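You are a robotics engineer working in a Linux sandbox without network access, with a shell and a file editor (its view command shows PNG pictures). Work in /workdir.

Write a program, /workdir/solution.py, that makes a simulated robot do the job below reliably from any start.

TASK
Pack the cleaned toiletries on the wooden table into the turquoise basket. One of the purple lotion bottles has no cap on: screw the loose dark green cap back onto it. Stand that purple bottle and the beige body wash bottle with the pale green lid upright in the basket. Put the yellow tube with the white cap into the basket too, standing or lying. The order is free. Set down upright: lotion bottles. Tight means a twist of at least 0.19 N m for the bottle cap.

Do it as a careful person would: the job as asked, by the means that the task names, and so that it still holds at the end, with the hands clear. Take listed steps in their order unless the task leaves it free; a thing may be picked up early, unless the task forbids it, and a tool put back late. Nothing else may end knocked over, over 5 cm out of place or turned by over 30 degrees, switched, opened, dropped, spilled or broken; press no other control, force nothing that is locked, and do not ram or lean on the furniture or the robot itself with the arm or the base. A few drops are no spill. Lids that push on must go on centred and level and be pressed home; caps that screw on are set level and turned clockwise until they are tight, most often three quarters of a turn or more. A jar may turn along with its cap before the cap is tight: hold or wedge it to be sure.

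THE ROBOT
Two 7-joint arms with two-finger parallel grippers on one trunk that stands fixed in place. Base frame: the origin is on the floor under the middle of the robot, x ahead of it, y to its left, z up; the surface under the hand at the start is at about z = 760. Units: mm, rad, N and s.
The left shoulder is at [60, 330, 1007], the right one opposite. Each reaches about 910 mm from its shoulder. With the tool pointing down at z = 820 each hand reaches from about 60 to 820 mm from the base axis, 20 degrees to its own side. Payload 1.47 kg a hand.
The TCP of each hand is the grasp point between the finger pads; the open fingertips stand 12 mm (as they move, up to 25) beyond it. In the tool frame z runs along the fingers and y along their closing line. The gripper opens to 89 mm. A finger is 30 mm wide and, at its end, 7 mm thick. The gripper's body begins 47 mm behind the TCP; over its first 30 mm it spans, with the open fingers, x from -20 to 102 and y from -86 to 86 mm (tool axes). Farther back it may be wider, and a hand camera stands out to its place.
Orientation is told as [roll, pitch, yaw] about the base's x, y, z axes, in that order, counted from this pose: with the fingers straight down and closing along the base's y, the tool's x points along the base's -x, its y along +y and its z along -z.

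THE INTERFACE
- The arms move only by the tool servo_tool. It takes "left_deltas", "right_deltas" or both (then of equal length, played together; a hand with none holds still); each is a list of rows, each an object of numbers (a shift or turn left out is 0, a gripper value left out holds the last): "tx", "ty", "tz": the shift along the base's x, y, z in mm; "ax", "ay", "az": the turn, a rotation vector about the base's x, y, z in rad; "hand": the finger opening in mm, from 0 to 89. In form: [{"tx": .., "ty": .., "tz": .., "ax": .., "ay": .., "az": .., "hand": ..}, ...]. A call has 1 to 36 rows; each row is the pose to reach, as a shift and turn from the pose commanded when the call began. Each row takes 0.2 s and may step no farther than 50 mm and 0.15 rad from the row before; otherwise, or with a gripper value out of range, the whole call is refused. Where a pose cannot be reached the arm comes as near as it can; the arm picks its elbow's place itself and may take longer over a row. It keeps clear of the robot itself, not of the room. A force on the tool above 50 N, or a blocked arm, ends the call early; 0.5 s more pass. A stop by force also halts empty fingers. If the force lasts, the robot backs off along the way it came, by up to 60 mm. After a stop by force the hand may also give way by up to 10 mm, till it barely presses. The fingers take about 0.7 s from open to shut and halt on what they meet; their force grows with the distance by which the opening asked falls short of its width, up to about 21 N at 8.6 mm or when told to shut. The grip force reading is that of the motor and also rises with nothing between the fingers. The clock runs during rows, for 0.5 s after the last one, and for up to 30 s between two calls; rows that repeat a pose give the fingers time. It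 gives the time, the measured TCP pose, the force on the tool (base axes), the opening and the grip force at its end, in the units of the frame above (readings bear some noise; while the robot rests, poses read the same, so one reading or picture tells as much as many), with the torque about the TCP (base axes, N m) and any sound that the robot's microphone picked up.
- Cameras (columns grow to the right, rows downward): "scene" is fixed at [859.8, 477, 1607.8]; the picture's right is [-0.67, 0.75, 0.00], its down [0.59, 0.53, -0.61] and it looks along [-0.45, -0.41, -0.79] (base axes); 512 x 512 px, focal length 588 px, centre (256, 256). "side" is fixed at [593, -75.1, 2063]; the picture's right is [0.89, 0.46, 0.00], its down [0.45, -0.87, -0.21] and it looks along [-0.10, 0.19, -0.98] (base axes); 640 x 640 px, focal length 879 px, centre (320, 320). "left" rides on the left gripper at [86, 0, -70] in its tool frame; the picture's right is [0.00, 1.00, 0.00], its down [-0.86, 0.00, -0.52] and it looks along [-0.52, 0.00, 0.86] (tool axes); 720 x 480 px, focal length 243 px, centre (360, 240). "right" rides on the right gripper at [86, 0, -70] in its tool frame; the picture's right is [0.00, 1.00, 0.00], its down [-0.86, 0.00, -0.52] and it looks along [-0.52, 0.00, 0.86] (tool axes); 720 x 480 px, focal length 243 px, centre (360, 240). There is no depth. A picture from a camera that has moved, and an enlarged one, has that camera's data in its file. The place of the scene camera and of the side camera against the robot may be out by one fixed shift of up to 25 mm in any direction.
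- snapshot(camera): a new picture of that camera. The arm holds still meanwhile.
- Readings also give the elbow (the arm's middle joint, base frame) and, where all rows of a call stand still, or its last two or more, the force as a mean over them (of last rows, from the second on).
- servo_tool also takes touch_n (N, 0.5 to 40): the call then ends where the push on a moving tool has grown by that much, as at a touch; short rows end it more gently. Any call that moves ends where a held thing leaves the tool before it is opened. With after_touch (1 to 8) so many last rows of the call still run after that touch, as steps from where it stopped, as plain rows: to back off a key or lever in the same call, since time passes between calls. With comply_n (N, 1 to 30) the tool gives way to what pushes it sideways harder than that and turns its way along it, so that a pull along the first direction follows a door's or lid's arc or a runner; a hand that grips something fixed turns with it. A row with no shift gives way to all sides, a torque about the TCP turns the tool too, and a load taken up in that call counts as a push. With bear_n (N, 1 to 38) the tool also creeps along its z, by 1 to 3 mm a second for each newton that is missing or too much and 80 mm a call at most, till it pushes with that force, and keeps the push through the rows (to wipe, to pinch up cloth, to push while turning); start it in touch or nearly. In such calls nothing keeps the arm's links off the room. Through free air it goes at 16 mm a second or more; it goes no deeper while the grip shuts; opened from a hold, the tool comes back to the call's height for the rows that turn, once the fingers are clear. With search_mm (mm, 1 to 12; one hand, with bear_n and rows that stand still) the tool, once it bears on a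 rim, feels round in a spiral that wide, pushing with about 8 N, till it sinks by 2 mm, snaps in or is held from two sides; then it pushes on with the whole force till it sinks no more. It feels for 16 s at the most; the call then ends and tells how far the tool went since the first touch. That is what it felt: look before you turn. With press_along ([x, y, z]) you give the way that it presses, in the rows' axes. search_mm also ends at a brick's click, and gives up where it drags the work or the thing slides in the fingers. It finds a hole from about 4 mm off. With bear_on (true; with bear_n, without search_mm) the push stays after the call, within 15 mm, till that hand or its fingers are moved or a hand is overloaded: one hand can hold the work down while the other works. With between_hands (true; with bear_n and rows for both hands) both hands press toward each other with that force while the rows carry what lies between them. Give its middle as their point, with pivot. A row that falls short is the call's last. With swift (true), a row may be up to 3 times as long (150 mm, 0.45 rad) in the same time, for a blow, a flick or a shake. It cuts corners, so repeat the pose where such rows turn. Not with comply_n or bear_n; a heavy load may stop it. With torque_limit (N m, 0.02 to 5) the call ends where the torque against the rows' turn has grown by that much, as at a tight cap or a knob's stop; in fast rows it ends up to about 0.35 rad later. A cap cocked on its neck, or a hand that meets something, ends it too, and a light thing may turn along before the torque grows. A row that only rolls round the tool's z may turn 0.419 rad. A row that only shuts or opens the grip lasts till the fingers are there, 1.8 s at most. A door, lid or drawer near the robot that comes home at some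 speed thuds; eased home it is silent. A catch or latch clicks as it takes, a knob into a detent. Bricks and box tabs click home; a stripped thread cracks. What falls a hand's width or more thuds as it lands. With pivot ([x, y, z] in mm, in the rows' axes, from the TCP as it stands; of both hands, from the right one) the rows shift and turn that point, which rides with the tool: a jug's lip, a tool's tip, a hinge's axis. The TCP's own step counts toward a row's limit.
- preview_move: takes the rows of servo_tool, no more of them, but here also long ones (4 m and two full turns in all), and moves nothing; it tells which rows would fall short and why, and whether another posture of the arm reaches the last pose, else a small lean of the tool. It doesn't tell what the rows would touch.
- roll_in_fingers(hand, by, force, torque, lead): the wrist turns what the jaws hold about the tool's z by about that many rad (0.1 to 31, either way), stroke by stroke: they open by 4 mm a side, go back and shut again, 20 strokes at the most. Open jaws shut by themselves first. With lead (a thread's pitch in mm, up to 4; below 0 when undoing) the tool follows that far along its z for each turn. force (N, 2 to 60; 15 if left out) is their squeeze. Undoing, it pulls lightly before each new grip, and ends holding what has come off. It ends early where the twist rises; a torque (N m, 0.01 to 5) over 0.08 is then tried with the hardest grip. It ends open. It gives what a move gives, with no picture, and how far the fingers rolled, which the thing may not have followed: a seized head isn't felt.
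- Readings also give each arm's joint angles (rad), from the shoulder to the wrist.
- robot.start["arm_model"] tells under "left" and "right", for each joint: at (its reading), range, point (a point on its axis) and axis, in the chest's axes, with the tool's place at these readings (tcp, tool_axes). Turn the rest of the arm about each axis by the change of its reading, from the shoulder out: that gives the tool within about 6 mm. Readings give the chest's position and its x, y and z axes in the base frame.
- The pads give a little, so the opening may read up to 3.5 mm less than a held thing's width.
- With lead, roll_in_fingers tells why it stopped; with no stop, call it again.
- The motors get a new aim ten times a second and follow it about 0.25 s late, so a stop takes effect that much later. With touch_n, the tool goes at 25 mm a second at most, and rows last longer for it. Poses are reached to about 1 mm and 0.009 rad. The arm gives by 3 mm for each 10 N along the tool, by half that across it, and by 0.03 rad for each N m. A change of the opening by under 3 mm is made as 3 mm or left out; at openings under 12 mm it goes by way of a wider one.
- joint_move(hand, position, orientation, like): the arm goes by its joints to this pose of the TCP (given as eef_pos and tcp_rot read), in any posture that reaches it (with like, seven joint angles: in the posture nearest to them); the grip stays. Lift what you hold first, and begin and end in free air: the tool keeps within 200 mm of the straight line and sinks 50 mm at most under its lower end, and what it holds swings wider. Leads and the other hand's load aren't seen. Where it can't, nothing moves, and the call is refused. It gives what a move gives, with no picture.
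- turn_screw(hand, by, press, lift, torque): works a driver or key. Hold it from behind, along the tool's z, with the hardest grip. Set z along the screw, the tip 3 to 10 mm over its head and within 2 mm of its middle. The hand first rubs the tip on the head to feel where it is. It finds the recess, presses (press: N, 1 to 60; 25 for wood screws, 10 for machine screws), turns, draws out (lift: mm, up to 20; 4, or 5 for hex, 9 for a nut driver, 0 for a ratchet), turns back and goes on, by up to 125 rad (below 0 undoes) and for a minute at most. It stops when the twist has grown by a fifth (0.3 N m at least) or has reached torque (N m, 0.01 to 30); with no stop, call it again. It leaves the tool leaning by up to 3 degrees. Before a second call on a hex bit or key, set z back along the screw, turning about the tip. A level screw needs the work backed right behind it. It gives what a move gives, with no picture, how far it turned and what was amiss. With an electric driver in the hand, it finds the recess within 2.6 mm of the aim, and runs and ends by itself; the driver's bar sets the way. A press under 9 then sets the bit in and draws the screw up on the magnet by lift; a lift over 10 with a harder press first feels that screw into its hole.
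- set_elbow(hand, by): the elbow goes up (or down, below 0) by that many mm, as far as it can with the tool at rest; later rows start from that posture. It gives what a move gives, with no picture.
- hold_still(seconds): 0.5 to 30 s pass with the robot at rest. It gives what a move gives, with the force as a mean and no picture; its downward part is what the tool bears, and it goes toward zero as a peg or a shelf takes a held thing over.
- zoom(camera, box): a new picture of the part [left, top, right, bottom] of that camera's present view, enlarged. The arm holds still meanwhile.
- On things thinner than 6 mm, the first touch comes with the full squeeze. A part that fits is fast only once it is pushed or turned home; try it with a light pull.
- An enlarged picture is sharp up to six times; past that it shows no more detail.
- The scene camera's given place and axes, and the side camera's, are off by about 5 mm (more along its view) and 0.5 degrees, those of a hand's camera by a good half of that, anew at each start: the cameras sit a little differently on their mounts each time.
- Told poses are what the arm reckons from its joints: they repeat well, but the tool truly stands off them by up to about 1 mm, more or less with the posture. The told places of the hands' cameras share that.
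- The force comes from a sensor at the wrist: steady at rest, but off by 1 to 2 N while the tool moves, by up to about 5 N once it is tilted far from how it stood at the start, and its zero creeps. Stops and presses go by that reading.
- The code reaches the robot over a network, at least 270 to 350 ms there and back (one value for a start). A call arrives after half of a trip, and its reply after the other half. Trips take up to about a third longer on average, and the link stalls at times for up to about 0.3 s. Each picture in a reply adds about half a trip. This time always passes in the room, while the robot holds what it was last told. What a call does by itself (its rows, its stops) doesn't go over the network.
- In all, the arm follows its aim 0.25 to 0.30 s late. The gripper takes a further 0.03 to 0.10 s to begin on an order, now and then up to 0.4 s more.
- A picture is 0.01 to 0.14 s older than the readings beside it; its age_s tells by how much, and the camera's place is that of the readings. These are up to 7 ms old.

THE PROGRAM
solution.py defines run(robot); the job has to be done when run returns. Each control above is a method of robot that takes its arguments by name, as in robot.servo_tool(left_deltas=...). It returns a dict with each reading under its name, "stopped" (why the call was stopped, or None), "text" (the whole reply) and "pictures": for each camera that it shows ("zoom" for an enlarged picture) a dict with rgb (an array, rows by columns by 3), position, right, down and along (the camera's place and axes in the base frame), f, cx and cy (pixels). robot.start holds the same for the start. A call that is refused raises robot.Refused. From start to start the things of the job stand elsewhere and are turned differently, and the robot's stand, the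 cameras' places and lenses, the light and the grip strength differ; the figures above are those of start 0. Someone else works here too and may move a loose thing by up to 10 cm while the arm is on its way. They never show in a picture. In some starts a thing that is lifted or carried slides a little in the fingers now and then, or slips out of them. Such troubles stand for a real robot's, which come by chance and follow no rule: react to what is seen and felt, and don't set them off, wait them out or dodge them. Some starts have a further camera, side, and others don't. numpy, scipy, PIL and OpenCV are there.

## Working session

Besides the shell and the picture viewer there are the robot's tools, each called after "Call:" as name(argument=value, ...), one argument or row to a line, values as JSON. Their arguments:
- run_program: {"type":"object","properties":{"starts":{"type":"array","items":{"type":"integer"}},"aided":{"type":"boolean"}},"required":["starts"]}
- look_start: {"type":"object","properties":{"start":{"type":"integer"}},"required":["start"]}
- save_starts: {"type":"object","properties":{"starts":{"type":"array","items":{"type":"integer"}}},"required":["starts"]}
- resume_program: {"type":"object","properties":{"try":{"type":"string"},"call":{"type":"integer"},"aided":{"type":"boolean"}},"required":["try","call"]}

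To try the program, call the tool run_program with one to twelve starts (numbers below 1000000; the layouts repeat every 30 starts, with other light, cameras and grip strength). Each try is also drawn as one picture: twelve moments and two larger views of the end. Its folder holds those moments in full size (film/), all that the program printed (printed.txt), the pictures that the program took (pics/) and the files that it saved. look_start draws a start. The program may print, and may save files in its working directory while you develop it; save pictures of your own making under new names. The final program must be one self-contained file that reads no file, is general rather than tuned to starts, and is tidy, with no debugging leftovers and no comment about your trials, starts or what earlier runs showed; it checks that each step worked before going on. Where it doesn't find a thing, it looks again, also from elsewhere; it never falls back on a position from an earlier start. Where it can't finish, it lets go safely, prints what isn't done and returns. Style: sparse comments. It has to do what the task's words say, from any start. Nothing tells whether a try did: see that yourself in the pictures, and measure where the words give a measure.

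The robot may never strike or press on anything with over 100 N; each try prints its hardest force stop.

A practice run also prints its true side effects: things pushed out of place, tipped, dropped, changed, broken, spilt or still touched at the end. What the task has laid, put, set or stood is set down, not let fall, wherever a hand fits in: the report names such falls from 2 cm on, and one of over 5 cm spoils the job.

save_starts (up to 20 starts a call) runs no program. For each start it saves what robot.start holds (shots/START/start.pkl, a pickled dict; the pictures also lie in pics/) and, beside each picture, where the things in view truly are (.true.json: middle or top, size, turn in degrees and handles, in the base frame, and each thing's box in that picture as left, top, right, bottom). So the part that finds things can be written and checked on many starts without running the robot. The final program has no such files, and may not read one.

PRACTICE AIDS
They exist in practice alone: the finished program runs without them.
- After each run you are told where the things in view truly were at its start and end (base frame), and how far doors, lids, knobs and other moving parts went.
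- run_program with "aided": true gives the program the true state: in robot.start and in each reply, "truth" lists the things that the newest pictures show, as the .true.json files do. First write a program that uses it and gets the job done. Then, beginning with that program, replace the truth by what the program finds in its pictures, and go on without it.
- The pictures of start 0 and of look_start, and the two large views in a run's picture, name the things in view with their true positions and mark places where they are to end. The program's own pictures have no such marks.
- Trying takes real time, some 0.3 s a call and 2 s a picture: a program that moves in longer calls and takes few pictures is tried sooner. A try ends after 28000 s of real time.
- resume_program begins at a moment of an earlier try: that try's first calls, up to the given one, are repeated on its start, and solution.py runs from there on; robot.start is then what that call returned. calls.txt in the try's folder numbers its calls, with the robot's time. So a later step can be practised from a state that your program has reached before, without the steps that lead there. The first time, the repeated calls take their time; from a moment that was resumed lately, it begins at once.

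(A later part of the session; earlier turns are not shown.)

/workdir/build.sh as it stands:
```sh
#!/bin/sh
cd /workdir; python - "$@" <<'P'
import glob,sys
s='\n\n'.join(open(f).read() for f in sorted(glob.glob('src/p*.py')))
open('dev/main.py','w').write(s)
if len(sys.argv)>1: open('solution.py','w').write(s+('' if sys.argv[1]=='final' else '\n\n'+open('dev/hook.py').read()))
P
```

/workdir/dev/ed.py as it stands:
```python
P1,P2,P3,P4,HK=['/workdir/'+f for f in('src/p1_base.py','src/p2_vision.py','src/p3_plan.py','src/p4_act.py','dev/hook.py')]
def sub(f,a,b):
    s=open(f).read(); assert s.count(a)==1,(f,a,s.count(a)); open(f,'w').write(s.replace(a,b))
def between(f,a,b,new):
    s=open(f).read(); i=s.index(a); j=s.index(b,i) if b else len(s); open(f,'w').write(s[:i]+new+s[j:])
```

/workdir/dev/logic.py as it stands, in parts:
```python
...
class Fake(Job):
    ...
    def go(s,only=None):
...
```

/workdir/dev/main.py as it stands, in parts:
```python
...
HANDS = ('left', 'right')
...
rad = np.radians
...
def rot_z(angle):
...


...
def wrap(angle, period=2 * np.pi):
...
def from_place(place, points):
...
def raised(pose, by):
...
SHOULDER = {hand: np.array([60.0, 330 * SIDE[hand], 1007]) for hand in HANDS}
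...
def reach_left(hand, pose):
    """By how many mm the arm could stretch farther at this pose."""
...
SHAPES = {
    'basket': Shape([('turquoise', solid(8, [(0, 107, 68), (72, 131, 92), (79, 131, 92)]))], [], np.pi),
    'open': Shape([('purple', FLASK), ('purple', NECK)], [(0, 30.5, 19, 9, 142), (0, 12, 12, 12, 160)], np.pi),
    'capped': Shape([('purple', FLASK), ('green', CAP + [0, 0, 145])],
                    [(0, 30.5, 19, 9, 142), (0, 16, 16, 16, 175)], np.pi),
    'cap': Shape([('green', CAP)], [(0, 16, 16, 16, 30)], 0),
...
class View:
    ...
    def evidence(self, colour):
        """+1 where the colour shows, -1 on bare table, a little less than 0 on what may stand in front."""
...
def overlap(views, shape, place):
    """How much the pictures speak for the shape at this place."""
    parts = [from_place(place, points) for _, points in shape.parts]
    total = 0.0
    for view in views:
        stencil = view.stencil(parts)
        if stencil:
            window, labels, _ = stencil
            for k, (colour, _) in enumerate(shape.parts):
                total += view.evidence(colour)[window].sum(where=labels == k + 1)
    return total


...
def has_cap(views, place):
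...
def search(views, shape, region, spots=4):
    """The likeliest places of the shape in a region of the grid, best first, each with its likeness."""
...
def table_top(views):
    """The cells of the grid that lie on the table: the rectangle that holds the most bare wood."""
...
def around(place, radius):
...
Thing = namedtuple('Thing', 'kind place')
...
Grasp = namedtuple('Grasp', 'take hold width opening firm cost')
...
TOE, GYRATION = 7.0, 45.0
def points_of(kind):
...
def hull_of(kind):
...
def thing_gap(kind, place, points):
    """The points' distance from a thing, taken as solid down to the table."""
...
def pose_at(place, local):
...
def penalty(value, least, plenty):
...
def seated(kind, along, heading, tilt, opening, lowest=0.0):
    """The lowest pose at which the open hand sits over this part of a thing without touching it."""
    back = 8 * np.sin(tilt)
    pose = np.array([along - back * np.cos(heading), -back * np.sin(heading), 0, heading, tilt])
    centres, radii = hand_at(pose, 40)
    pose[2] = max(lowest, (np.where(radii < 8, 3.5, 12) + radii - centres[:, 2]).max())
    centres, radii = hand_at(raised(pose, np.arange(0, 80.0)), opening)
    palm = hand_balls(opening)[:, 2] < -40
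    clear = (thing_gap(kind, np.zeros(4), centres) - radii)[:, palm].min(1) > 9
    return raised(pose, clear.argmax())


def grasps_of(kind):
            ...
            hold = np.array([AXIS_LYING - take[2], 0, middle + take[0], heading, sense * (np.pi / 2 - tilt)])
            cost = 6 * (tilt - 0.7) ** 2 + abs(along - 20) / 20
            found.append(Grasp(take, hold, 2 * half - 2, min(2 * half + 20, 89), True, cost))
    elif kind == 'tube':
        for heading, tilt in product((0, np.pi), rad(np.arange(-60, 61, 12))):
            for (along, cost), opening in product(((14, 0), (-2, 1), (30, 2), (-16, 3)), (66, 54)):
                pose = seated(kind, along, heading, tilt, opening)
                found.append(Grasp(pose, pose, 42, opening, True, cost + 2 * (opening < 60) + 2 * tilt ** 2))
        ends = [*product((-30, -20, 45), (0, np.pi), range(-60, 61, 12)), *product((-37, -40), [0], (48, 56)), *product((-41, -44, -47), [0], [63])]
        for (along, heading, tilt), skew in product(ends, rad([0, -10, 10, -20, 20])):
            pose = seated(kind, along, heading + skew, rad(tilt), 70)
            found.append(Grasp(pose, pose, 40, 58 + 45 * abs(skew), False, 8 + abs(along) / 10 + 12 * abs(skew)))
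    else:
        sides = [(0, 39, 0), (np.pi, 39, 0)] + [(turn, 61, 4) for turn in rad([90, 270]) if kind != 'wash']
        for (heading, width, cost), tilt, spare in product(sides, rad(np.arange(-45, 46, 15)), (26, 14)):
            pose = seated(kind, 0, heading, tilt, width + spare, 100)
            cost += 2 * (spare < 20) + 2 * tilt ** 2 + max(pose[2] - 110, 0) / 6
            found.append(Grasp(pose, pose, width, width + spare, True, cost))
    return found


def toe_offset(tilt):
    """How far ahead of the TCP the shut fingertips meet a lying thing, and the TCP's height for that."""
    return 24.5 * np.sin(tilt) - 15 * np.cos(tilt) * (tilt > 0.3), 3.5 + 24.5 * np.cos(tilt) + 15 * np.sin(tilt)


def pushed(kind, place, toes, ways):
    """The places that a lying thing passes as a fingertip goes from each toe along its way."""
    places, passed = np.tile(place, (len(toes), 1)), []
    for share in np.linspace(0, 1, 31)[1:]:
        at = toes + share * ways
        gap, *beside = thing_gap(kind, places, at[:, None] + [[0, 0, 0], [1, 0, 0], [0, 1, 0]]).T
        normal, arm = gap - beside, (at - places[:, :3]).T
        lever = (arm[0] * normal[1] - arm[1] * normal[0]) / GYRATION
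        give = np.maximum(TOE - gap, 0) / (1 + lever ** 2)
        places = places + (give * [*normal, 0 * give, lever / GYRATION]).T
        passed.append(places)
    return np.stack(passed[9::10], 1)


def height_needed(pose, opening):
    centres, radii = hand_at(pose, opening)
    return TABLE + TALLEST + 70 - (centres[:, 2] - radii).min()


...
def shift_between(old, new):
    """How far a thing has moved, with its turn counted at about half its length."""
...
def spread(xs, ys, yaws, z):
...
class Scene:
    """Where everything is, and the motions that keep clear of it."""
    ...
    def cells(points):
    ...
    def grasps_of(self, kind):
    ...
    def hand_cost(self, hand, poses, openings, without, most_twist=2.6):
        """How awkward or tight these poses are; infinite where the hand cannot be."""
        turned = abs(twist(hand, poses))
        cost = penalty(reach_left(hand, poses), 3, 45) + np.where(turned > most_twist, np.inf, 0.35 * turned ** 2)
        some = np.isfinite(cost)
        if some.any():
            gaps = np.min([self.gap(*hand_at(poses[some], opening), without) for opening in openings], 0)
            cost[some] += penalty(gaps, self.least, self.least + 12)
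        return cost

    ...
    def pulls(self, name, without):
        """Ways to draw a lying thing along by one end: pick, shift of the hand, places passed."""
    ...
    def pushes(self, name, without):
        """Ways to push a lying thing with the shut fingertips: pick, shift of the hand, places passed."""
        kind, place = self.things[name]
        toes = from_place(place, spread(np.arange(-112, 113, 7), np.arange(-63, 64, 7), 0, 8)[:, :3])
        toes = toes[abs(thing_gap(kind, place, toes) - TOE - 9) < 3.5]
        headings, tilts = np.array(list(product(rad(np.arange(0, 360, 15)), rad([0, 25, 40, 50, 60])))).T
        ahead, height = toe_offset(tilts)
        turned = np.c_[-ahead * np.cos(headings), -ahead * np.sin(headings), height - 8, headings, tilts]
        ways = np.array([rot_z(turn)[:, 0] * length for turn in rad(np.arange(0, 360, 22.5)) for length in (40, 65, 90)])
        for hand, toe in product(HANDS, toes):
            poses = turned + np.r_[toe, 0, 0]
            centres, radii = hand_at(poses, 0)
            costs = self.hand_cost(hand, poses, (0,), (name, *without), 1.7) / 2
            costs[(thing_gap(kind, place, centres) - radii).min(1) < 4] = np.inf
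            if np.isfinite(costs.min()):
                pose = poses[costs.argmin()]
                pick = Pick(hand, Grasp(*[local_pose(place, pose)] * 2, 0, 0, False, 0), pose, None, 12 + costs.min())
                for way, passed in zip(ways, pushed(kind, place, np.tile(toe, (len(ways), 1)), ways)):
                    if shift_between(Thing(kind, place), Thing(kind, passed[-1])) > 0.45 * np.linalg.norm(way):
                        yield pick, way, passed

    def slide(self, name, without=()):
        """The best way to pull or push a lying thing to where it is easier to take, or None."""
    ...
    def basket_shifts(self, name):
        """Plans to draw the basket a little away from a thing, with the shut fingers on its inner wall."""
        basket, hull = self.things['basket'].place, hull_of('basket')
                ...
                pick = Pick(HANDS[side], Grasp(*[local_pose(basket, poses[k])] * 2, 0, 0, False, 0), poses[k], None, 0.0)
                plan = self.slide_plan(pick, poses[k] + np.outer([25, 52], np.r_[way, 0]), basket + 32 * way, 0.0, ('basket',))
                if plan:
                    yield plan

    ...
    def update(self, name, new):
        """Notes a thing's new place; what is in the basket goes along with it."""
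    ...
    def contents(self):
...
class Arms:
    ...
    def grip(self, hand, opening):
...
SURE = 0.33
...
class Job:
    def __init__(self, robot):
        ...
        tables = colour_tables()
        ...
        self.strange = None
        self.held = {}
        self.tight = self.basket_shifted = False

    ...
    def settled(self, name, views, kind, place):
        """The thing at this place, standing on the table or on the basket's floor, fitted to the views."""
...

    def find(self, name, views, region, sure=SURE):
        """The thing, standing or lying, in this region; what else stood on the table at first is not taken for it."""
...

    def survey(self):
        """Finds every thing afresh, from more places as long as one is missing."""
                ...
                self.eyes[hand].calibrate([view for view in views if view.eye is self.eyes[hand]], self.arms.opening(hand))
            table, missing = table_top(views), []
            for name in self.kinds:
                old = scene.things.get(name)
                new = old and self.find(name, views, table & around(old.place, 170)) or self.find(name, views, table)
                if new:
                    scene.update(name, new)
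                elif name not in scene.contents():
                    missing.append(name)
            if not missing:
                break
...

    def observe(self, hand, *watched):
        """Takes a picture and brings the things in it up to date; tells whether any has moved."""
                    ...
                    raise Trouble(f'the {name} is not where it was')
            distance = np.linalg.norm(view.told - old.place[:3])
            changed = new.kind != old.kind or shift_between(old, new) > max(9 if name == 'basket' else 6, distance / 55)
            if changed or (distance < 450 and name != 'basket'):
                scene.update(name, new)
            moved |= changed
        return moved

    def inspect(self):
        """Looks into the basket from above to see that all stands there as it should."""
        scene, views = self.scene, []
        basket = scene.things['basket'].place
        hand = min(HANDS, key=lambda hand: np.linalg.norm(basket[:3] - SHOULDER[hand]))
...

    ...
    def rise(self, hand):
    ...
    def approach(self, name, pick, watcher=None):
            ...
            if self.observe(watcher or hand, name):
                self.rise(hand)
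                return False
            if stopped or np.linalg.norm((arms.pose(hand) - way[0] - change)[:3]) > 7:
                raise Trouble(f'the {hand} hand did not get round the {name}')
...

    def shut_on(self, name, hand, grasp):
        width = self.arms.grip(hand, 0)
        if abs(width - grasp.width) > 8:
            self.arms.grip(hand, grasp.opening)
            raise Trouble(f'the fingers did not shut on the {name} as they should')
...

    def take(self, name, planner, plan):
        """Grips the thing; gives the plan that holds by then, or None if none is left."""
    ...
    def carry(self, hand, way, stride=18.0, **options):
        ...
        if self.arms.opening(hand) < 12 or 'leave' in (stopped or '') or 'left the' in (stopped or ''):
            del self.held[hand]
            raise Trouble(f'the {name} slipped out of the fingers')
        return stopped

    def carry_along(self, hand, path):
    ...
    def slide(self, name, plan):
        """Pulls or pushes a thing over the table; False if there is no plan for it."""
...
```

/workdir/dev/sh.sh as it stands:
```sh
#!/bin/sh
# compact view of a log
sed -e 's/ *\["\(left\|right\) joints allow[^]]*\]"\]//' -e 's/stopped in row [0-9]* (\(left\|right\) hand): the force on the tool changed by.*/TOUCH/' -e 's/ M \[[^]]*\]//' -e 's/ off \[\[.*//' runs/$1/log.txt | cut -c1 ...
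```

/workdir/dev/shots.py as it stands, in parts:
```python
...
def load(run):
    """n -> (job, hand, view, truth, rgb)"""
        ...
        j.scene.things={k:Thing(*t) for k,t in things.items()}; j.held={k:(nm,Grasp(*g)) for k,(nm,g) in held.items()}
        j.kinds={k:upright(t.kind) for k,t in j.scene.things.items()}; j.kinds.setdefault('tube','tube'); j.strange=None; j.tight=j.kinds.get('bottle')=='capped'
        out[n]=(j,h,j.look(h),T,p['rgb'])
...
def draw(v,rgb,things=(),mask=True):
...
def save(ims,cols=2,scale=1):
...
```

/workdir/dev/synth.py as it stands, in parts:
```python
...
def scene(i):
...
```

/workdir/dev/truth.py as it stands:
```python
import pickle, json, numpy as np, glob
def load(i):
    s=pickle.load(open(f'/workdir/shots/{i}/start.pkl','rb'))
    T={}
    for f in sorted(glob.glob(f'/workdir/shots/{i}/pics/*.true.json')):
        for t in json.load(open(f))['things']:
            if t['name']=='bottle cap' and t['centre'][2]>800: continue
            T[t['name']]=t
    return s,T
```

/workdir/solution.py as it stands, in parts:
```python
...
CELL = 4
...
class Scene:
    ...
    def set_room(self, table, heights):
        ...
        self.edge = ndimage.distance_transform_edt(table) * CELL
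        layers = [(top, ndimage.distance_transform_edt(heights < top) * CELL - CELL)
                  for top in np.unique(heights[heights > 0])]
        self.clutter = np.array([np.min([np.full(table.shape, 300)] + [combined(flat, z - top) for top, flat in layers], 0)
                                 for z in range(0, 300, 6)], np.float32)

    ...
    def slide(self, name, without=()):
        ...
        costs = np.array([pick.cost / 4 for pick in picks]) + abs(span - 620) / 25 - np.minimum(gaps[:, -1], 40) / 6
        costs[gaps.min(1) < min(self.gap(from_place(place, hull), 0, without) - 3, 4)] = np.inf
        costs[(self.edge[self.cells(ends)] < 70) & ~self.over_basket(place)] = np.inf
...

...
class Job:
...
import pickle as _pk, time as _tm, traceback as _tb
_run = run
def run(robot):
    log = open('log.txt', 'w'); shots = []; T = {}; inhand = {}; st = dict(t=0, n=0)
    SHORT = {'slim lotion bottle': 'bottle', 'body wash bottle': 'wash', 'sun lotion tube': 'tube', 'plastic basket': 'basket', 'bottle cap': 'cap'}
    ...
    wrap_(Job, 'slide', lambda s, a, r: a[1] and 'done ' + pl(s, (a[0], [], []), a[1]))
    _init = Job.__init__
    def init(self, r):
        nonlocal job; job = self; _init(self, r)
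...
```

```bash
cd /workdir/dev && python - <<'E'
from ed import *
sub(P2,'''            for k, (colour, _) in enumerate(shape.parts):
                total += view.evidence(colour)[window].sum(where=labels == k + 1)
''','''            distance = np.linalg.norm(view.told - place[:3])
            for k, (colour, _) in enumerate(shape.parts):
                total += distance * view.evidence(colour)[window].sum(where=labels == k + 1)
''')
sub(P3,"    return raised(pose, clear.argmax())\n","    return raised(pose, np.append(clear, True).argmax())\n")
between(P3,"        ends = [*product((-30, -20, 45)","    else:\n        sides",'''        for (along, width), heading, tilt, skew in product(((-22, 41), (45, 36)), (0, np.pi), range(-60, 61, 12), (0, -0.17, 0.17)):
            pose = seated(kind, along, heading + skew, rad(tilt), 70)
            found.append(Grasp(pose, pose, width, 58 + 45 * abs(skew), False, 10 + 12 * abs(skew)))
        for tail, tilt in product((-18, -22, -26, -29), (48, 56, 63)):
            pose = seated(kind, tail - tilt / 5.3, 0, rad(tilt), 58)
            found.append(Grasp(pose, pose, 40, 58, False, 10 + (tail + 18) ** 2 / 15))
''')
sub(P3,'''            found.append(Grasp(pose, pose, width, width + spare, True, cost))
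    return found
''','''            found.append(Grasp(pose, pose, width, width + spare, True, cost))
    highest = 0.62 * points_of(kind)[:, 2].max() if kind in ('open', 'capped', 'wash') else 6 if kind == 'tube' else 12
    return [grasp for grasp in found if grasp.take[2] - tip_depth(grasp.take[4]) <= highest]
''')
between(P3,"def toe_offset(tilt):","def pushed",'''def tip_depth(tilt):
    """How far the lowest corner of the shut fingers lies under the TCP."""
    return 24.5 * np.cos(tilt) + 15 * abs(np.sin(tilt))


''')
between(P3,"def pushed(kind, place, toes, ways):","def height_needed",'''def pushed(kind, place, toes, ways):
    """The places that a lying thing passes as a fingertip goes from each toe along its way."""
    places, passed = np.tile(place, (len(toes), 1)), []
    for share in np.linspace(0, 1, 31)[1:]:
        at = toes + share * ways
        gap, along_x, along_y = thing_gap(kind, places, at[:, None] + [[0, 0, 0], [1, 0, 0], [0, 1, 0]]).T
        normal = np.arctan2(gap - along_y, gap - along_x)
        force = normal + np.clip(wrap(np.arctan2(ways[:, 1], ways[:, 0]) - normal), -0.3, 0.3)
        x, y, _ = (at - places[:, :3]).T / GYRATION
        lever = x * np.sin(force) - y * np.cos(force)
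        give = np.maximum(TOE - gap, 0) / (1 + lever ** 2)
        places = places + (give * [np.cos(force), np.sin(force), 0 * give, lever / GYRATION]).T
        passed.append(places)
    return np.stack(passed[9::10], 1)


''')
sub(P3,'''        ahead, height = toe_offset(tilts)
        turned = np.c_[-ahead * np.cos(headings), -ahead * np.sin(headings), height - 8, headings, tilts]
''','''        ahead = np.interp(tilts, rad([25, 60]), [0, 14])
        turned = np.c_[-ahead * np.cos(headings), -ahead * np.sin(headings), tip_depth(tilts) - 4.5, headings, tilts]
''')
sub(P3,"spread(np.arange(-112, 113, 7), np.arange(-63, 64, 7), 0, 8)","spread(np.arange(-110, 111, 5), np.arange(-60, 61, 5), 0, 8)")
sub(P3,"- TOE - 9) < 3.5]","- TOE - 8) < 2.5]")
sub(P3,"for length in (40, 65, 90)])","for length in (32, 46, 65, 90)])")
sub(P3,"np.outer([25, 52], np.r_[way, 0]), basket + 32 * way","np.outer([24, 48], np.r_[way, 0]), basket + 34 * way")

sub(P4,"        self.held = {}\n","        self.held, self.sights = {}, {}\n")
between(P4,"    def find(self, name, views","    def survey(self):",'''    def find(self, name, views, region, rivals=(), sure=SURE):
        """The thing, standing or lying, in this region; neither rivals nor what else stood there at first is taken for it."""
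        kind, things = self.kinds[name], [self.scene.things[rival] for rival in rivals if rival != 'basket']
        strange = np.zeros_like(region) if self.strange is None else self.strange

        def possible(stance, place):
            core = from_place(place, hull_of(stance) * [0.7, 0.3, 0.5])
            return (not strange[Scene.cells(place)] and not (stance == 'open' and has_cap(views, place))
                    and all(thing_gap(*thing, core).min() > -4 for thing in things))

        found = [(score, stance, place) for stance in (kind, kind + ' lying') if stance in SHAPES
                 for score, place in search(views, SHAPES[stance], region & ~strange) if score > sure and possible(stance, place)]
        return self.settled(name, views, *max(found, key=lambda item: item[0])[1:]) if found else None

''')
sub(P4,'''            table, missing = table_top(views), []
            for name in self.kinds:
                old = scene.things.get(name)
                new = old and self.find(name, views, table & around(old.place, 170)) or self.find(name, views, table)
                if new:
                    scene.update(name, new)
                elif name not in scene.contents():
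                    missing.append(name)
''','''            table, missing, self.sights = table_top(views), [], {}
            for name in self.kinds:
                old = scene.things.get(name)
                new = (old and self.find(name, views, table & around(old.place, 170), self.sights)
                       or self.find(name, views, table, self.sights))
                if new:
                    scene.update(name, new)
                    self.sights[name] = list(views)
                elif name not in scene.contents():
                    missing.append(name)
''')
between(P4,"            distance = np.linalg.norm(view.told - old.place[:3])","    def inspect(self):",'''            distance = np.linalg.norm(view.told - old.place[:3])
            tolerance = max(9 if name == 'basket' else 6, distance / 55) * (1 if bare > 0.1 else 2.2)
            if new.kind != old.kind or shift_between(old, new) > tolerance:
                self.sights[name], moved = [view], True
                scene.update(name, new)
            elif name in watched and name in self.sights and distance < 450:
                self.sights[name] = self.sights[name][-10:] + [view]
                scene.update(name, self.settled(name, self.sights[name], *old))
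        return moved

''')
sub(P4,'''        for name in self.kinds:
            thing = self.find(name, views, around(basket, 120), 0.75 * SURE)
''','''        for k, name in enumerate(self.kinds):
            thing = self.find(name, views, around(basket, 120), list(self.kinds)[:k], 0.75 * SURE)
''')
sub(P4,'''        width = self.arms.grip(hand, 0)
        if abs(width - grasp.width) > 8:
''','''        aim = 0 if grasp.firm else max(grasp.width - 6, 0)
        width = self.arms.grip(hand, aim)
        if abs(width - grasp.width) > (8 if grasp.firm else 5):
''')
sub(P4,'''        del self.held[hand]
        self.scene.things[name] = Thing(self.kinds[name], place)
''','''        del self.held[hand]
        self.sights.pop(name, None)
        self.scene.things[name] = Thing(self.kinds[name], place)
''')
sub(P4,"            self.rise(hand)\n            self.observe(hand, name)\n        return True","            self.sights[name] = []\n            self.rise(hand)\n            self.observe(hand, name)\n        return True")
sub('shots.py',"j.strange=None;","j.strange=None; j.sights={};")
E
cd .. && ./build.sh dev && cd dev && python - <<'E'
from main import *
for k in SHAPES:
    if k!='basket': g=grasps_of(k); print(k,len(g),sum(x.firm for x in g),sorted({(round(np.degrees(x.take[4])),round(x.take[2])) for x in g if x.firm}))
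E
(python logic.py tube 9 11 12 13 > /tmp/a.txt 2>&1 & python logic.py tube 14 17 19 29 > /tmp/b.txt 2>&1; wait; cat /tmp/a.txt /tmp/b.txt)
```

```text
open 56 56 [(-45, 100), (-45, 111), (-30, 119), (-15, 121), (0, 122), (15, 121), (30, 119), (45, 100), (45, 111)]
capped 48 48 [(-45, 100), (-45, 111), (-30, 137), (-15, 136), (15, 136), (30, 137), (45, 100), (45, 111)]
cap 24 24 [(0, 32)]
wash 28 28 [(-45, 111), (-30, 112), (-15, 111), (0, 107), (15, 111), (30, 112), (45, 111)]
tube 250 136 [(-36, 31), (-24, 31), (-12, 30), (0, 28), (12, 30), (24, 31), (36, 31), (48, 30), (60, 28)]
open lying 28 28 [(-30, 31), (-15, 31), (0, 28), (15, 31), (30, 31), (45, 31), (60, 28)]
capped lying 28 28 [(-30, 31), (-15, 31), (0, 28), (15, 31), (30, 31), (45, 31), (60, 35)]
wash lying 28 28 [(-30, 31), (-15, 31), (0, 28), (15, 31), (30, 31), (45, 31), (60, 28)]
9 ok b:rT(c9) [tu r push x-74 t50 reach30 d(-17 42 -51) c11] t:rT(c15) t:lB(c6) 4s
11 ok [tu l push x-69 t60 reach7 d(0 11 -16) c38] [tu l pull x-46 t56 reach4 d(-120 -50 0) c10] t:lB(c17) 2s
12 ok b:rT(c13) t:rT(c11) t:lB(c4) 5s
13 ok b:rT(c15) t:rB(c25) 2s
14 ok w:rT(c2) t:lB(c6) 6s
17 ok [ba l push x90 t20 reach196 d(-33 8 0) c0] [tu r push x-81 t60 reach18 d(-5 12 -16) c34] [tu r pull x-45 t63 reach4 d(-100 -83 0) c7] t:rT(c8) t:lB(c5) 6s
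19 ok [ba l push! x90 t20 reach278 d(-34 0 0) c0] [tu l pull! x-28 t48 reach5 d(-29 127 0) c13] t:lT(c15) t:lB(c5) 7s
29 FAIL  found no way to pack the tube
```

```bash
cd /workdir/dev && python - <<'E'
from ed import *
sub(P3,"highest = 0.62 * points_of(kind)[:, 2].max() if kind in ('open', 'capped', 'wash') else 6 if kind == 'tube' else 12","highest = max(points_of(kind)[:, 2].max() - 45, 6 if kind == 'tube' else 10)")
E
cd .. && ./build.sh dev && cd dev && cat > t1.py <<'E'
from synth import *
sc=scene(29); sc.least=2.5; kind,place=sc.things['tube']; hull=hull_of(kind)[::2]; print('gap0',sc.gap(from_place(place,hull),0,('tube',)))
O=list(sc.pushes('tube',())); print(len(O),len(list(sc.pulls('tube',()))))
rows=[]
for pick,way,passed in O:
    g=sc.gap(from_place(passed,hull),0,('tube',)); path=pick.pose+np.outer([1/3,2/3,1],np.r_[way,0,0])
    if np.degrees(passed[-1,3]-place[3])>15 and np.isfinite(sc.hand_cost(pick.hand,path,(0,),('tube',))).all():
        ease=min(gr.cost+sc.hand_cost(h,pose_at(passed[-1:],gr.take),(gr.opening,),('tube',))[0] for h in HANDS[1:] for gr in sc.grasps_of(kind)[::3])
        rows.append((ease,*pick.grasp.take[:2],*way[:2],*(passed[-1]-place)[:2],np.degrees(passed[-1,3]-place[3]),*g))
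for r in sorted(rows)[:12]: print(np.round(r).astype(int) if np.isfinite(r[0]) else np.round(r))
E
python t1.py
```

```text
gap0 0.0
135 0
[  7 -83   9   0 -65   5 -30  37  -4  -4  -4]
[  7 -83   9   0 -90  10 -41  52  -4  -4  -4]
[  8 -83   9  34 -83  13 -51  35  -4  -4  -4]
[  9 -83   9   0 -46   4 -21  24  -4  -4  -4]
[  9 -83   4  34 -83  17 -52  40  -4  -4  -4]
[ 10 -83  -1  25 -60  15 -38  33  -4  -4  -4]
[ 10 -83   4  25 -60  14 -37  29  -4  -4  -4]
[ 10 -83   9  25 -60  11 -35  24  -4  -4  -4]
[ 10 -83  -1  34 -83  20 -52  46  -4  -4  -4]
[ 11 -83  -1  18 -42  11 -27  23  -4  -4  -4]
[ 14 -83   4  18 -42  11 -26  19  -4  -4  -4]
[ 15 -83  -1  12 -30   8 -18  16  -4  -4  -4]
```

```bash
cd /workdir/dev && python - <<'E'
from ed import *
sub(P3,'''        layers = [(top, ndimage.distance_transform_edt(heights < top) * CELL - CELL)
                  for top in np.unique(heights[heights > 0])]
''','''        layers = [(top, CELL * np.where(heights < top, ndimage.distance_transform_edt(heights < top) - 1,
                                        -ndimage.distance_transform_edt(heights >= top)))
                  for top in np.unique(heights[heights > 0])]
''')
sub(P3,"0, without) - 3, 4)] = np.inf","0, without) + self.least - 9, 4)] = np.inf")
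sub(HK,"    _init = Job.__init__\n","""    if ONLY:
        _left = Job.left_to_do
        Job.left_to_do = lambda s: [n for n in _left(s) if n in ONLY]
        Job.inspect = lambda s: None
    _init = Job.__init__
""")
sub(HK,"_run = run\n","_run = run\nONLY = ()\n")
E
cd .. && cat >> build.sh <<'E'
if [ -n "$2" ]; then sed -i "s/^ONLY = ()/ONLY = '$2'.split(',')/" solution.py; fi
E
./build.sh dev tube && grep -n "^ONLY" solution.py && cd dev && python logic.py tube 29
```

```text
1659:ONLY = 'tube'.split(',')
29 ok b:rT!(c8) [tu r push! x-78 t60 reach20 d(-5 -47 16) c20] t:rT(c18) t:lB(c5) 9s
```

Call:
run_program(
  starts=[9,11,17,19,29],
  aided=true,
)

```text
start 9: the program ran to its end; ended at 191 s after 89 calls; force stops 0; side effects: none; picture: runs/015_start9/film.png
truly, at the start (base frame, mm): slim lotion bottle middle [722.0, -231.0, 840.0], turned 174.0 degrees; basket top [692.0, 266.0, 764.0], turned -67.0 degrees; body wash bottle middle [514.0, -66.0, 821.0], turned 163.0 degrees; sun lotion tube middle [914.0, -165.0, 774.0], turned 144.0 degrees; plastic basket middle [692.0, 266.0, 800.0], turned -67.0 degrees; body wash bottle lid middle [514.0, -66.0, 889.0], turned to -0.0 degrees (shut 0.0, open 150.0)
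truly, at the end (base frame, mm): slim lotion bottle middle [571.0, 1.0, 840.0], turned -73.0 degrees; basket top [692.0, 266.0, 764.0], turned -67.0 degrees; body wash bottle middle [514.0, -66.0, 821.0], turned 163.0 degrees; sun lotion tube middle [691.0, 268.0, 777.0], turned 54.0 degrees; plastic basket middle [692.0, 266.0, 800.0], turned -67.0 degrees; tube cap middle [741.0, 231.0, 783.0], turned 54.0 degrees; sponge middle [750.0, 520.0, 776.0]; body wash bottle lid middle [514.0, -66.0, 889.0], turned to -0.0 degrees (shut 0.0, open 150.0); wipes pack flap middle [627.0, -403.0, 797.0], turned to -0.0 degrees (shut 0.0, open 176.0)
truly, parts that move: body wash bottle lid turns from 0 (shut) to 150 (open) degrees: -0 at the start, -0 to -0 on the way, -0 at the end; wipes pack flap turns from 0 (shut) to 176 (open) degrees: -0 at the start, -0 to -0 on the way, -0 at the end; shampoo bottle lid turns from 0 (shut) to 150 (open) degrees: -0 at the start, -0 to -0 on the way, -0 at the end
All is packed, and the cap is tight.

start 11: the program ran to its end; ended at 144 s after 50 calls; force stops 0; side effects: none; picture: runs/015_start11/film.png
truly, at the start (base frame, mm): slim lotion bottle middle [710.0, -53.0, 840.0], turned -30.0 degrees; basket top [771.0, 377.0, 764.0], turned 157.0 degrees; body wash bottle middle [462.0, 21.0, 821.0], turned -68.0 degrees; sun lotion tube middle [967.0, 151.0, 774.0], turned 98.0 degrees; plastic basket middle [771.0, 377.0, 800.0], turned 157.0 degrees; body wash bottle lid middle [462.0, 21.0, 889.0], turned to -0.0 degrees (shut 0.0, open 150.0); wipes pack flap middle [627.0, -353.0, 797.0], turned to -0.0 degrees (shut 0.0, open 176.0); wet wipe middle [628.0, -358.0, 783.0], its own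 corners [[708.0, -292.0, 783.0], [530.0, -322.0, 783.0], [537.0, -359.0, 784.0], [714.0, -329.0, 784.0]], 66% lying open; wipes pack middle [627.0, -354.0, 778.0], turned -170.0 degrees
truly, at the end (base frame, mm): slim lotion bottle middle [710.0, -53.0, 840.0], turned -30.0 degrees; basket top [771.0, 377.0, 764.0], turned 157.0 degrees; body wash bottle middle [462.0, 21.0, 821.0], turned -68.0 degrees; sun lotion tube middle [967.0, 151.0, 774.0], turned 98.0 degrees; plastic basket middle [771.0, 377.0, 800.0], turned 157.0 degrees; wipes pack flap middle [627.0, -353.0, 797.0], turned to -0.0 degrees (shut 0.0, open 176.0)
truly, parts that move: body wash bottle lid turns from 0 (shut) to 150 (open) degrees: -0 at the start, -0 to -0 on the way, -0 at the end; wipes pack flap turns from 0 (shut) to 176 (open) degrees: -0 at the start, -0 to -0 on the way, -0 at the end; shampoo bottle lid turns from 0 (shut) to 150 (open) degrees: -0 at the start, -0 to -0 on the way, -0 at the end
Looking again: found no way to pack the tube
Looking again: found no way to pack the tube
Looking again: found no way to pack the tube
Not done: tube

start 17: the program ran to its end; ended at 186 s after 86 calls; force stops 0; side effects: none; picture: runs/015_start17/film.png
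truly, at the start (base frame, mm): slim lotion bottle middle [694.0, -279.0, 840.0], turned -90.0 degrees; basket top [750.0, 167.0, 764.0], turned 136.0 degrees; body wash bottle middle [442.0, -41.0, 821.0], turned 57.0 degrees; sun lotion tube middle [910.0, 18.0, 774.0], turned 146.0 degrees; plastic basket middle [750.0, 167.0, 800.0], turned 136.0 degrees; body wash bottle lid middle [442.0, -41.0, 889.0], turned to -0.0 degrees (shut 0.0, open 150.0)
truly, at the end (base frame, mm): slim lotion bottle middle [694.0, -279.0, 840.0], turned -90.0 degrees; basket top [715.0, 175.0, 764.0], turned 135.0 degrees; body wash bottle middle [442.0, -41.0, 821.0], turned 57.0 degrees; sun lotion tube middle [718.0, 174.0, 777.0], turned 77.0 degrees; plastic basket middle [715.0, 175.0, 800.0], turned 135.0 degrees; tube cap middle [778.0, 160.0, 783.0], turned 77.0 degrees; bottle cap middle [1001.0, -62.0, 924.0], turned -87.0 degrees; face wash tube middle [1003.0, 22.0, 833.0], turned -82.0 degrees; body wash bottle lid middle [442.0, -41.0, 889.0], turned to -0.0 degrees (shut 0.0, open 150.0); sponge middle [700.0, 470.0, 776.0]; wipes pack flap middle [577.0, -453.0, 797.0], turned to -0.0 degrees (shut 0.0, open 176.0); wide lotion bottle middle [1001.0, -62.0, 842.0], turned -87.0 degrees; tube cap middle [1003.0, 22.0, 771.0], turned -82.0 degrees; wet wipe middle [578.0, -458.0, 783.0], its own corners [[658.0, -392.0, 783.0], [480.0, -422.0, 783.0], [487.0, -459.0, 784.0], [664.0, -429.0, 784.0]], 66% lying open; wipes pack middle [577.0, -453.0, 778.0], turned -170.0 degrees
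truly, parts that move: body wash bottle lid turns from 0 (shut) to 150 (open) degrees: -0 at the start, -0 to -0 on the way, -0 at the end; wipes pack flap turns from 0 (shut) to 176 (open) degrees: -0 at the start, -0 to -0 on the way, -0 at the end; shampoo bottle lid turns from 0 (shut) to 150 (open) degrees: -0 at the start, -0 to -0 on the way, -0 at the end
All is packed, and the cap is tight.

start 19: the program ran to its end; ended at 168 s after 75 calls; force stops 0; side effects: none; picture: runs/015_start19/film.png
truly, at the start (base frame, mm): slim lotion bottle middle [683.0, -45.0, 840.0], turned -29.0 degrees; basket top [666.0, 188.0, 764.0], turned -150.0 degrees; body wash bottle middle [412.0, -88.0, 821.0], turned -144.0 degrees; sun lotion tube middle [915.0, 114.0, 774.0], turned 43.0 degrees; plastic basket middle [666.0, 188.0, 800.0], turned -150.0 degrees; body wash bottle lid middle [412.0, -88.0, 889.0], turned to -0.0 degrees (shut 0.0, open 150.0); bottle cap middle [540.0, -150.0, 775.0], turned -90.0 degrees
truly, at the end (base frame, mm): slim lotion bottle middle [683.0, -45.0, 840.0], turned -29.0 degrees; basket top [635.0, 170.0, 764.0], turned -150.0 degrees; body wash bottle middle [412.0, -88.0, 821.0], turned -144.0 degrees; sun lotion tube middle [632.0, 168.0, 777.0], turned 90.0 degrees; plastic basket middle [635.0, 170.0, 800.0], turned -150.0 degrees; tube cap middle [694.0, 167.0, 783.0], turned 90.0 degrees; body wash bottle lid middle [412.0, -88.0, 889.0], turned to -0.0 degrees (shut 0.0, open 150.0); wipes pack flap middle [577.0, -403.0, 797.0], turned to -0.0 degrees (shut 0.0, open 176.0); bottle cap middle [1001.0, -12.0, 924.0], turned -87.0 degrees; wet wipe middle [578.0, -408.0, 783.0],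 its own corners [[658.0, -342.0, 783.0], [480.0, -372.0, 783.0], [487.0, -409.0, 784.0], [664.0, -379.0, 784.0]], 66% lying open; face wash tube middle [1004.0, 72.0, 833.0], turned -82.0 degrees; bottle cap middle [540.0, -150.0, 775.0], turned -90.0 degrees; wipes pack middle [577.0, -404.0, 778.0], turned -170.0 degrees; sponge middle [700.0, 520.0, 776.0]
truly, parts that move: body wash bottle lid turns from 0 (shut) to 150 (open) degrees: -0 at the start, -0 to -0 on the way, -0 at the end; wipes pack flap turns from 0 (shut) to 176 (open) degrees: -0 at the start, -0 to -0 on the way, -0 at the end; shampoo bottle lid turns from 0 (shut) to 150 (open) degrees: -0 at the start, -0 to -0 on the way, -0 at the end
All is packed, and the cap is tight.

start 29: the program ran to its end; ended at 172 s after 78 calls; force stops 0; side effects: none; picture: runs/015_start29/film.png
truly, at the start (base frame, mm): slim lotion bottle middle [722.0, -22.0, 840.0], turned 3.0 degrees; basket top [698.0, 217.0, 764.0], turned 62.0 degrees; body wash bottle middle [424.0, -62.0, 821.0], turned 116.0 degrees; sun lotion tube middle [913.0, -146.0, 774.0], turned 52.0 degrees; plastic basket middle [698.0, 217.0, 800.0], turned 62.0 degrees; body wash bottle lid middle [424.0, -62.0, 889.0], turned to -0.0 degrees (shut 0.0, open 150.0); bottle cap middle [540.0, -200.0, 775.0], turned -90.0 degrees
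truly, at the end (base frame, mm): slim lotion bottle middle [722.0, -22.0, 840.0], turned 3.0 degrees; basket top [698.0, 217.0, 764.0], turned 62.0 degrees; body wash bottle middle [424.0, -62.0, 821.0], turned 116.0 degrees; sun lotion tube middle [695.0, 216.0, 777.0], turned 123.0 degrees; plastic basket middle [698.0, 217.0, 800.0], turned 62.0 degrees; tube cap middle [748.0, 249.0, 783.0], turned 123.0 degrees; sponge middle [700.0, 470.0, 776.0]; wipes pack flap middle [577.0, -453.0, 797.0], turned to -0.0 degrees (shut 0.0, open 176.0); face wash tube middle [1004.0, 22.0, 833.0], turned -82.0 degrees; body wash bottle lid middle [424.0, -62.0, 889.0], turned to -0.0 degrees (shut 0.0, open 150.0); bottle cap middle [1001.0, -62.0, 924.0], turned -87.0 degrees; wet wipe middle [578.0, -458.0, 783.0], its own corners [[658.0, -392.0, 783.0], [480.0, -422.0, 783.0], [487.0, -459.0, 784.0], [664.0, -429.0, 784.0]], 66% lying open; wipes pack middle [577.0, -454.0, 778.0], turned -170.0 degrees
truly, parts that move: body wash bottle lid turns from 0 (shut) to 150 (open) degrees: -0 at the start, -0 to -0 on the way, -0 at the end; wipes pack flap turns from 0 (shut) to 176 (open) degrees: -0 at the start, -0 to -0 on the way, -0 at the end; shampoo bottle lid turns from 0 (shut) to 150 (open) degrees: -0 at the start, -0 to -0 on the way, -0 at the end
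All is packed, and the cap is tight.
```

```bash
cd /workdir && for s in 9 17 19 29; do echo == $s; dev/sh.sh 015_start$s 150 | grep -B9 "slide done tube" | grep "T tube\|slide\|touch_n': 6\|observe"; done; cat > dev/t1.py <<'E'
from shots import *
from top import top
S=load('015_start11'); n=max(S); sc=S[n][0].scene; sc.least=2.5; kind,place=sc.things['tube']; hull=hull_of(kind)[::2]; print(place,'gap0',sc.gap(from_place(place,hull),0,('tube',)))
O=list(sc.pushes('tube',())); print(len(O),len(list(sc.pulls('tube',()))))
rows=[]
for pick,way,passed in O:
    g=sc.gap(from_place(passed,hull),0,('tube',)); path=pick.pose+np.outer([1/3,2/3,1],np.r_[way,0,0])
    if np.isfinite(sc.hand_cost(pick.hand,path,(0,),('tube',))).all():
        r=max(reach_left('left',pose_at(passed[-1],gr.take)) for gr in sc.grasps_of(kind) if not gr.firm)
        rows.append((-r,*pick.grasp.take[:2],*way[:2],*(passed[-1]-place)[:2],np.degrees(passed[-1,3]-place[3]),*g))
for r in sorted(rows)[:8]: print(np.round(r,1))
a=top(sc); v=S[sorted(S)[0]]; save([a[:480,:720,::-1].copy(),draw(v[2],v[4],[sc.things['tube']])])
E
cd dev; python t1.py
```

```text
== 9
      T tube 916 -165 774 141 85
43 98s servo r {'touch_n': 6} (822.4 -215.5 791.2 43 48) o42.8 F [1.7, -0.6, -0.5]  
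      T tube 842 -195 775 139 85
   EVENT tube moved by -74 -30
      T tube 842 -195 774 137 85
  > observe #46  tube(842 -194 46) e(-0.2 1.1 -1) [0.1s]
  > slide done tube r pull c20/7 x-28 z30 h-10 t48 o66 ->(840,-194,53) lift0 [0.3s]
== 17
  > observe #31  tube(911 18 54) e(0.5 -0.1 -2) [0.1s]
  > observe #33  tube(911 18 55) e(1.0 -0.1 -1) [0.1s]
34 80s servo r {'touch_n': 6} (871.8 -29.4 787.5 30 60) o0.0 F [-0.4, -0.2, 0.5]  
      T tube 910 25 774 124 85
  > observe #37 MOVED basket(717 175 136) e(1.5 -0.5 1) open(696 -280 -89) e(1.7 -1.1 1) wash(443 -42 61) e(1.2 -0.7 4) tube(909 24 31) e(-1.0 -0.6 -3
  > slide done tube r push c14/32 x-78 z29 h-24 t60 o0 ->(905,30,39) lift0 [0.3s]
  > observe #44  tube(910 25 33) e(0.0 -0.1 -1) [0.1s]
46 105s servo r {'touch_n': 6} (759.1 -66.3 790.7 33 56) o38.7 F [-0.5, 0.0, -1.2]  
      T tube 798 -41 777 124 83
   EVENT tube moved by -112 -66
      T tube 798 -41 774 122 85
  > observe #49  tube(798 -41 31) e(0.4 0.3 -1) [0.1s]
  > slide done tube r pull c29/9 x-46 z29 h0 t56 o58 ->(797,-42,31) lift0 [0.3s]
== 19
  > observe #32  tube(917 112 -48) e(2.5 -2.3 -1) [0.1s]
34 82s servo l {'touch_n': 6} (864.8 263.4 790.9 -48 56) o42.2 F [0.2, -0.2, 0.1]  
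      T tube 886 240 775 43 85
   EVENT tube moved by -29 127
  > observe #37  tube(888 238 -49) e(2.0 -1.6 -1) [0.1s]
  > slide done tube l pull c21/13 x-35 z29 h0 t56 o58 ->(888,238,-47) lift0 [0.3s]
== 29
  > observe #19  tube(914 -145 -38) e(1.2 1.2 0) [0.1s]
  > observe #21  tube(914 -145 -38) e(1.2 1.2 0) [0.1s]
22 58s servo r {'touch_n': 6} (914.2 -154.3 789.4 16 60) o0.0 F [0.3, 2.0, 2.4]  
      T tube 939 -192 774 66 85
   EVENT tube moved by 26 -46
  > observe #25  tube(922 -179 -25) e(-16.6 13.1 -1) [0.0s]
  > slide done tube r push c12/28 x-83 z29 h53 t60 o0 ->(922,-179,-25) lift0 [0.3s]
  > observe #28 MOVED basket(697 217 62) e(-0.7 -0.2 0) open(721 -21 3) e(-1.0 1.2 0) wash(425 -63 111) e(1.0 -1.4 -5) tube(941 -192 -23) e(1.9 0.1 1)
  > slide done tube r pull c15/3 x-29 z28 h10 t60 o66 ->(793,-190,-25) lift0 [0.1s]
      T tube 943 -190 775 76 86
36 83s servo r {'touch_n': 6} (895.7 -183.9 788.6 -13 60) o39.1 F [-1.0, 1.0, 2.8] TOUCH 
      T tube 926 -192 776 76 86
   EVENT tube moved by -17 -2
      T tube 925 -199 774 76 85
  > observe #39 MOVED basket(697 217 62) e(-0.7 -0.2 0) open(721 -21 3) e(-1.0 1.2 0) wash(425 -63 111) e(1.0 -1.4 -5) tube(927 -199 -15) e(1.6 -0.1 -
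  > slide done tube r pull c18/4 x-29 z28 h10 t60 o66 ->(812,-208,-23) lift0 [0.4s]
[970.3        150.8        760.           6.41232999] gap0 0.0
128 0
[ -2.8 -68.9 -33.2   0.   46.    0.   17.6 -24.9  -4.   -5.7  -8.9]
[ -1.5 -68.9 -33.2   0.   32.    0.   11.  -15.6  -4.   -8.   -8.9]
[  1.3 -68.9 -33.2   0.   65.    0.9  26.2 -37.   -8.   -5.7  -4. ]
[  1.4 -73.9 -28.2   0.   32.    3.   11.  -15.8  -4.   -8.  -11.3]
[  2.8 -73.9 -28.2   0.   46.    5.6  16.  -23.4  -4.  -11.3 -11.3]
[  3.  -77.9 -24.7  12.2  29.6   4.9  11.8 -14.9  -4.   -4.   -8. ]
[  3.4 -73.9 -28.2  12.2  29.6   5.6  13.5 -15.3  -4.   -4.   -8. ]
[  4.2 -82.9 -19.7  12.2  29.6   6.   11.1 -15.8   0.   -5.7 -11.3]
```

View /workdir/view/a.png

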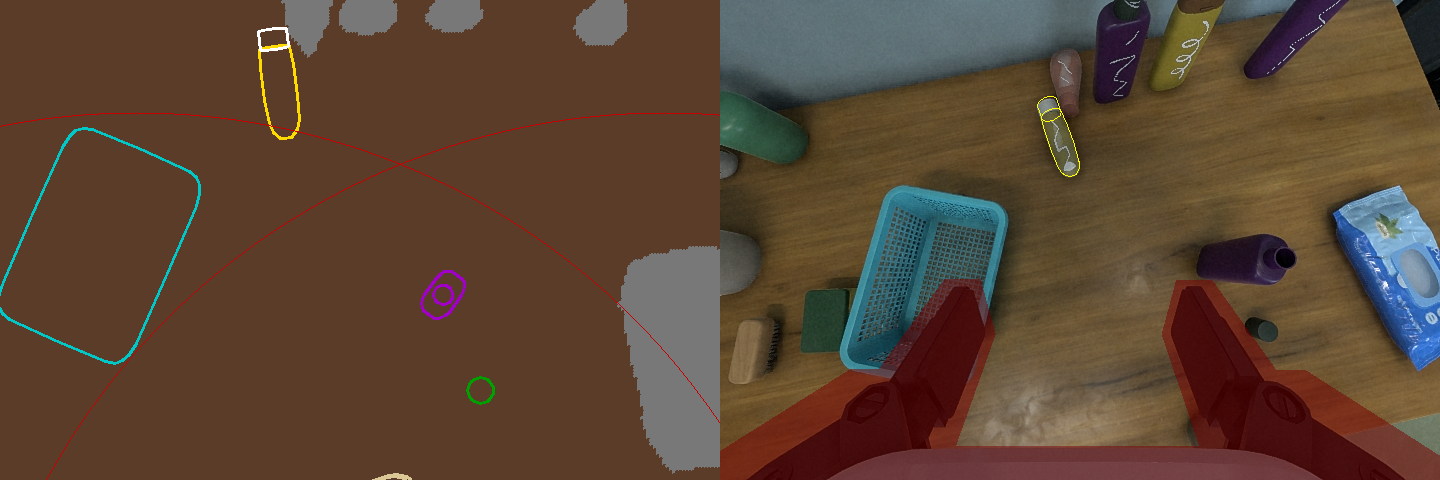

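```bash
cd /workdir/dev && python - <<'E'
from ed import *
between(P3,"def pushed(kind, place, toes, ways):","        normal = np.arctan2(gap",'''def pushed(kind, place, foot, ways):
    """The places that a lying thing passes as the fingertips, a row of discs, go along each way."""
    places, passed = np.tile(place, (len(ways), 1)), []
    for share in np.linspace(0, 1, 31)[1:]:
        at = foot[thing_gap(kind, places, foot + share * ways[:, None]).argmin(1)] + share * ways
        gap, along_x, along_y = thing_gap(kind, places, at[:, None] + [[0, 0, 0], [1, 0, 0], [0, 1, 0]]).T
''')
sub(P3,"-0.3, 0.3)\n        x, y, _","-0.45, 0.45)\n        x, y, _")
sub(P3,"ahead = np.interp(tilts, rad([25, 60]), [0, 14])","ahead = np.interp(tilts, rad([25, 60]), [7, 12])")
sub(P3,'''                for way, passed in zip(ways, pushed(kind, place, np.tile(toe, (len(ways), 1)), ways)):
                    if shift_between(Thing(kind, place), Thing(kind, passed[-1])) > 0.45 * np.linalg.norm(way):
''','''                foot = toe - np.outer(np.arange(0, 21, 4), rot_z(pose[3])[:, 0])
                outward = np.r_[(toe - SHOULDER[hand])[:2], 0]
                safe = ways[(ways @ outward < 0) | (np.linalg.norm(outward) < 760)]
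                for way, passed in zip(safe, pushed(kind, place, foot, safe)):
                    if shift_between(Thing(kind, place), Thing(kind, passed[-1])) > 0.45 * np.linalg.norm(way):
''')
sub(P3,"0, without) + self.least - 9, 4)] = np.inf","0, without) + 2 * self.least - 15, 4)] = np.inf")
sub(P3,"cost = penalty(reach_left(hand, poses), 3, 45) +","cost = penalty(reach_left(hand, poses), self.least / 2 - 0.5, 45) +")
sub(P3,"product((-18, -22, -26, -29), (48, 56, 63))","product((-18, -22, -26, -29, -32), (48, 56, 63))")
E
cd .. && ./build.sh dev tube && cd dev && cat > t1.py <<'E'
from shots import *
from logic import Fake
for r in ('015_start11','015_start29','015_start17','015_start9'):
    S=load(r); n=sorted(S)[6]; sc=S[n][0].scene
    print(r,np.round(sc.things['tube'].place,1),Fake(sc).go('tube'))
E
python t1.py
```

```text
015_start11 [969.4 150.8 760.    6.4] FAIL  found no way to pack the tube
015_start29 [ 9.132e+02 -1.448e+02  7.600e+02 -7.000e-01] ok b:rT!(c8) [tu r push! x-76 t60 reach17 d(0 -50 46) c19] t:rT(c15) t:lB(c6) 8s
015_start17 [9.095e+02 1.840e+01 7.600e+02 9.000e-01] ok [ba l push x90 t20 reach193 d(-33 8 0) c0] [tu r push x-76 t60 reach11 d(-4 8 -13) c32] [tu r pull x-48 t63 reach7 d(-99 -85 0) c7] t:rT(c8) t:lB(c5) 5s
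015_start9 [ 9.135e+02 -1.628e+02  7.600e+02  9.000e-01] ok b:rT(c9) [tu r pull x-28 t48 reach3 d(-74 -31 0) c7] t:rT(c11) t:lB(c5) 5s
```

```bash
cd /workdir/dev && cat > t1.py <<'E'
from shots import *
S=load('015_start11'); n=sorted(S)[6]; sc=S[n][0].scene; sc.least=2.5
for dx in (0,-2):
  sc.things['tube']=Thing('tube',sc.things['tube'].place+[dx,0,0,0])
  kind,place=sc.things['tube']; hull=hull_of(kind)[::2]; print(place,'gap0',sc.gap(from_place(place,hull),0,('tube',)))
  O=list(sc.pushes('tube',())); print(len(O),len(list(sc.pulls('tube',()))))
  rows=[]
  for pick,way,passed in O:
    g=sc.gap(from_place(passed,hull),0,('tube',)); path=pick.pose+np.outer([1/3,2/3,1],np.r_[way,0,0])
    if np.isfinite(sc.hand_cost(pick.hand,path,(0,),('tube',))).all():
        r=max(reach_left('left',pose_at(passed[-1],gr.take)) for gr in sc.grasps_of(kind) if not gr.firm)
        rows.append((-r,*pick.grasp.take[:2],np.degrees(pick.grasp.take[3]),reach_left('left',pick.pose),*way[:2],*(passed[-1]-place)[:2],np.degrees(passed[-1,3]-place[3]),*g))
  for r in sorted(rows)[:5]: print(np.round(r,1).tolist())
  p=sc.slide('tube'); print(p and (p.pick.grasp,p.place))
E
python t1.py
```

```text
[969.4        150.8        760.           6.41232999] gap0 0.0
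1 0
[0.7, -76.1, -25.4, -22.4, 15.7, 0.0, 46.0, 6.3, 11.6, -18.1, -4.0, -8.0, -11.3]
None
[967.4        150.8        760.           6.41232999] gap0 0.0
1 9
[-1.2, -76.1, -25.4, -22.4, 17.5, 0.0, 46.0, 6.3, 11.6, -18.1, -4.0, -8.0, -8.9]
(Grasp(take=array([-51.01484465,   0.        ,  27.67138205,   0.        ,
         1.09955743]), hold=array([-51.01484465,   0.        ,  27.67138205,   0.        ,
         1.09955743]), width=40, opening=58, firm=False, cost=23.066666666666666), array([888.06620723, 140.49712054, 760.        ,   6.41232999]))
```

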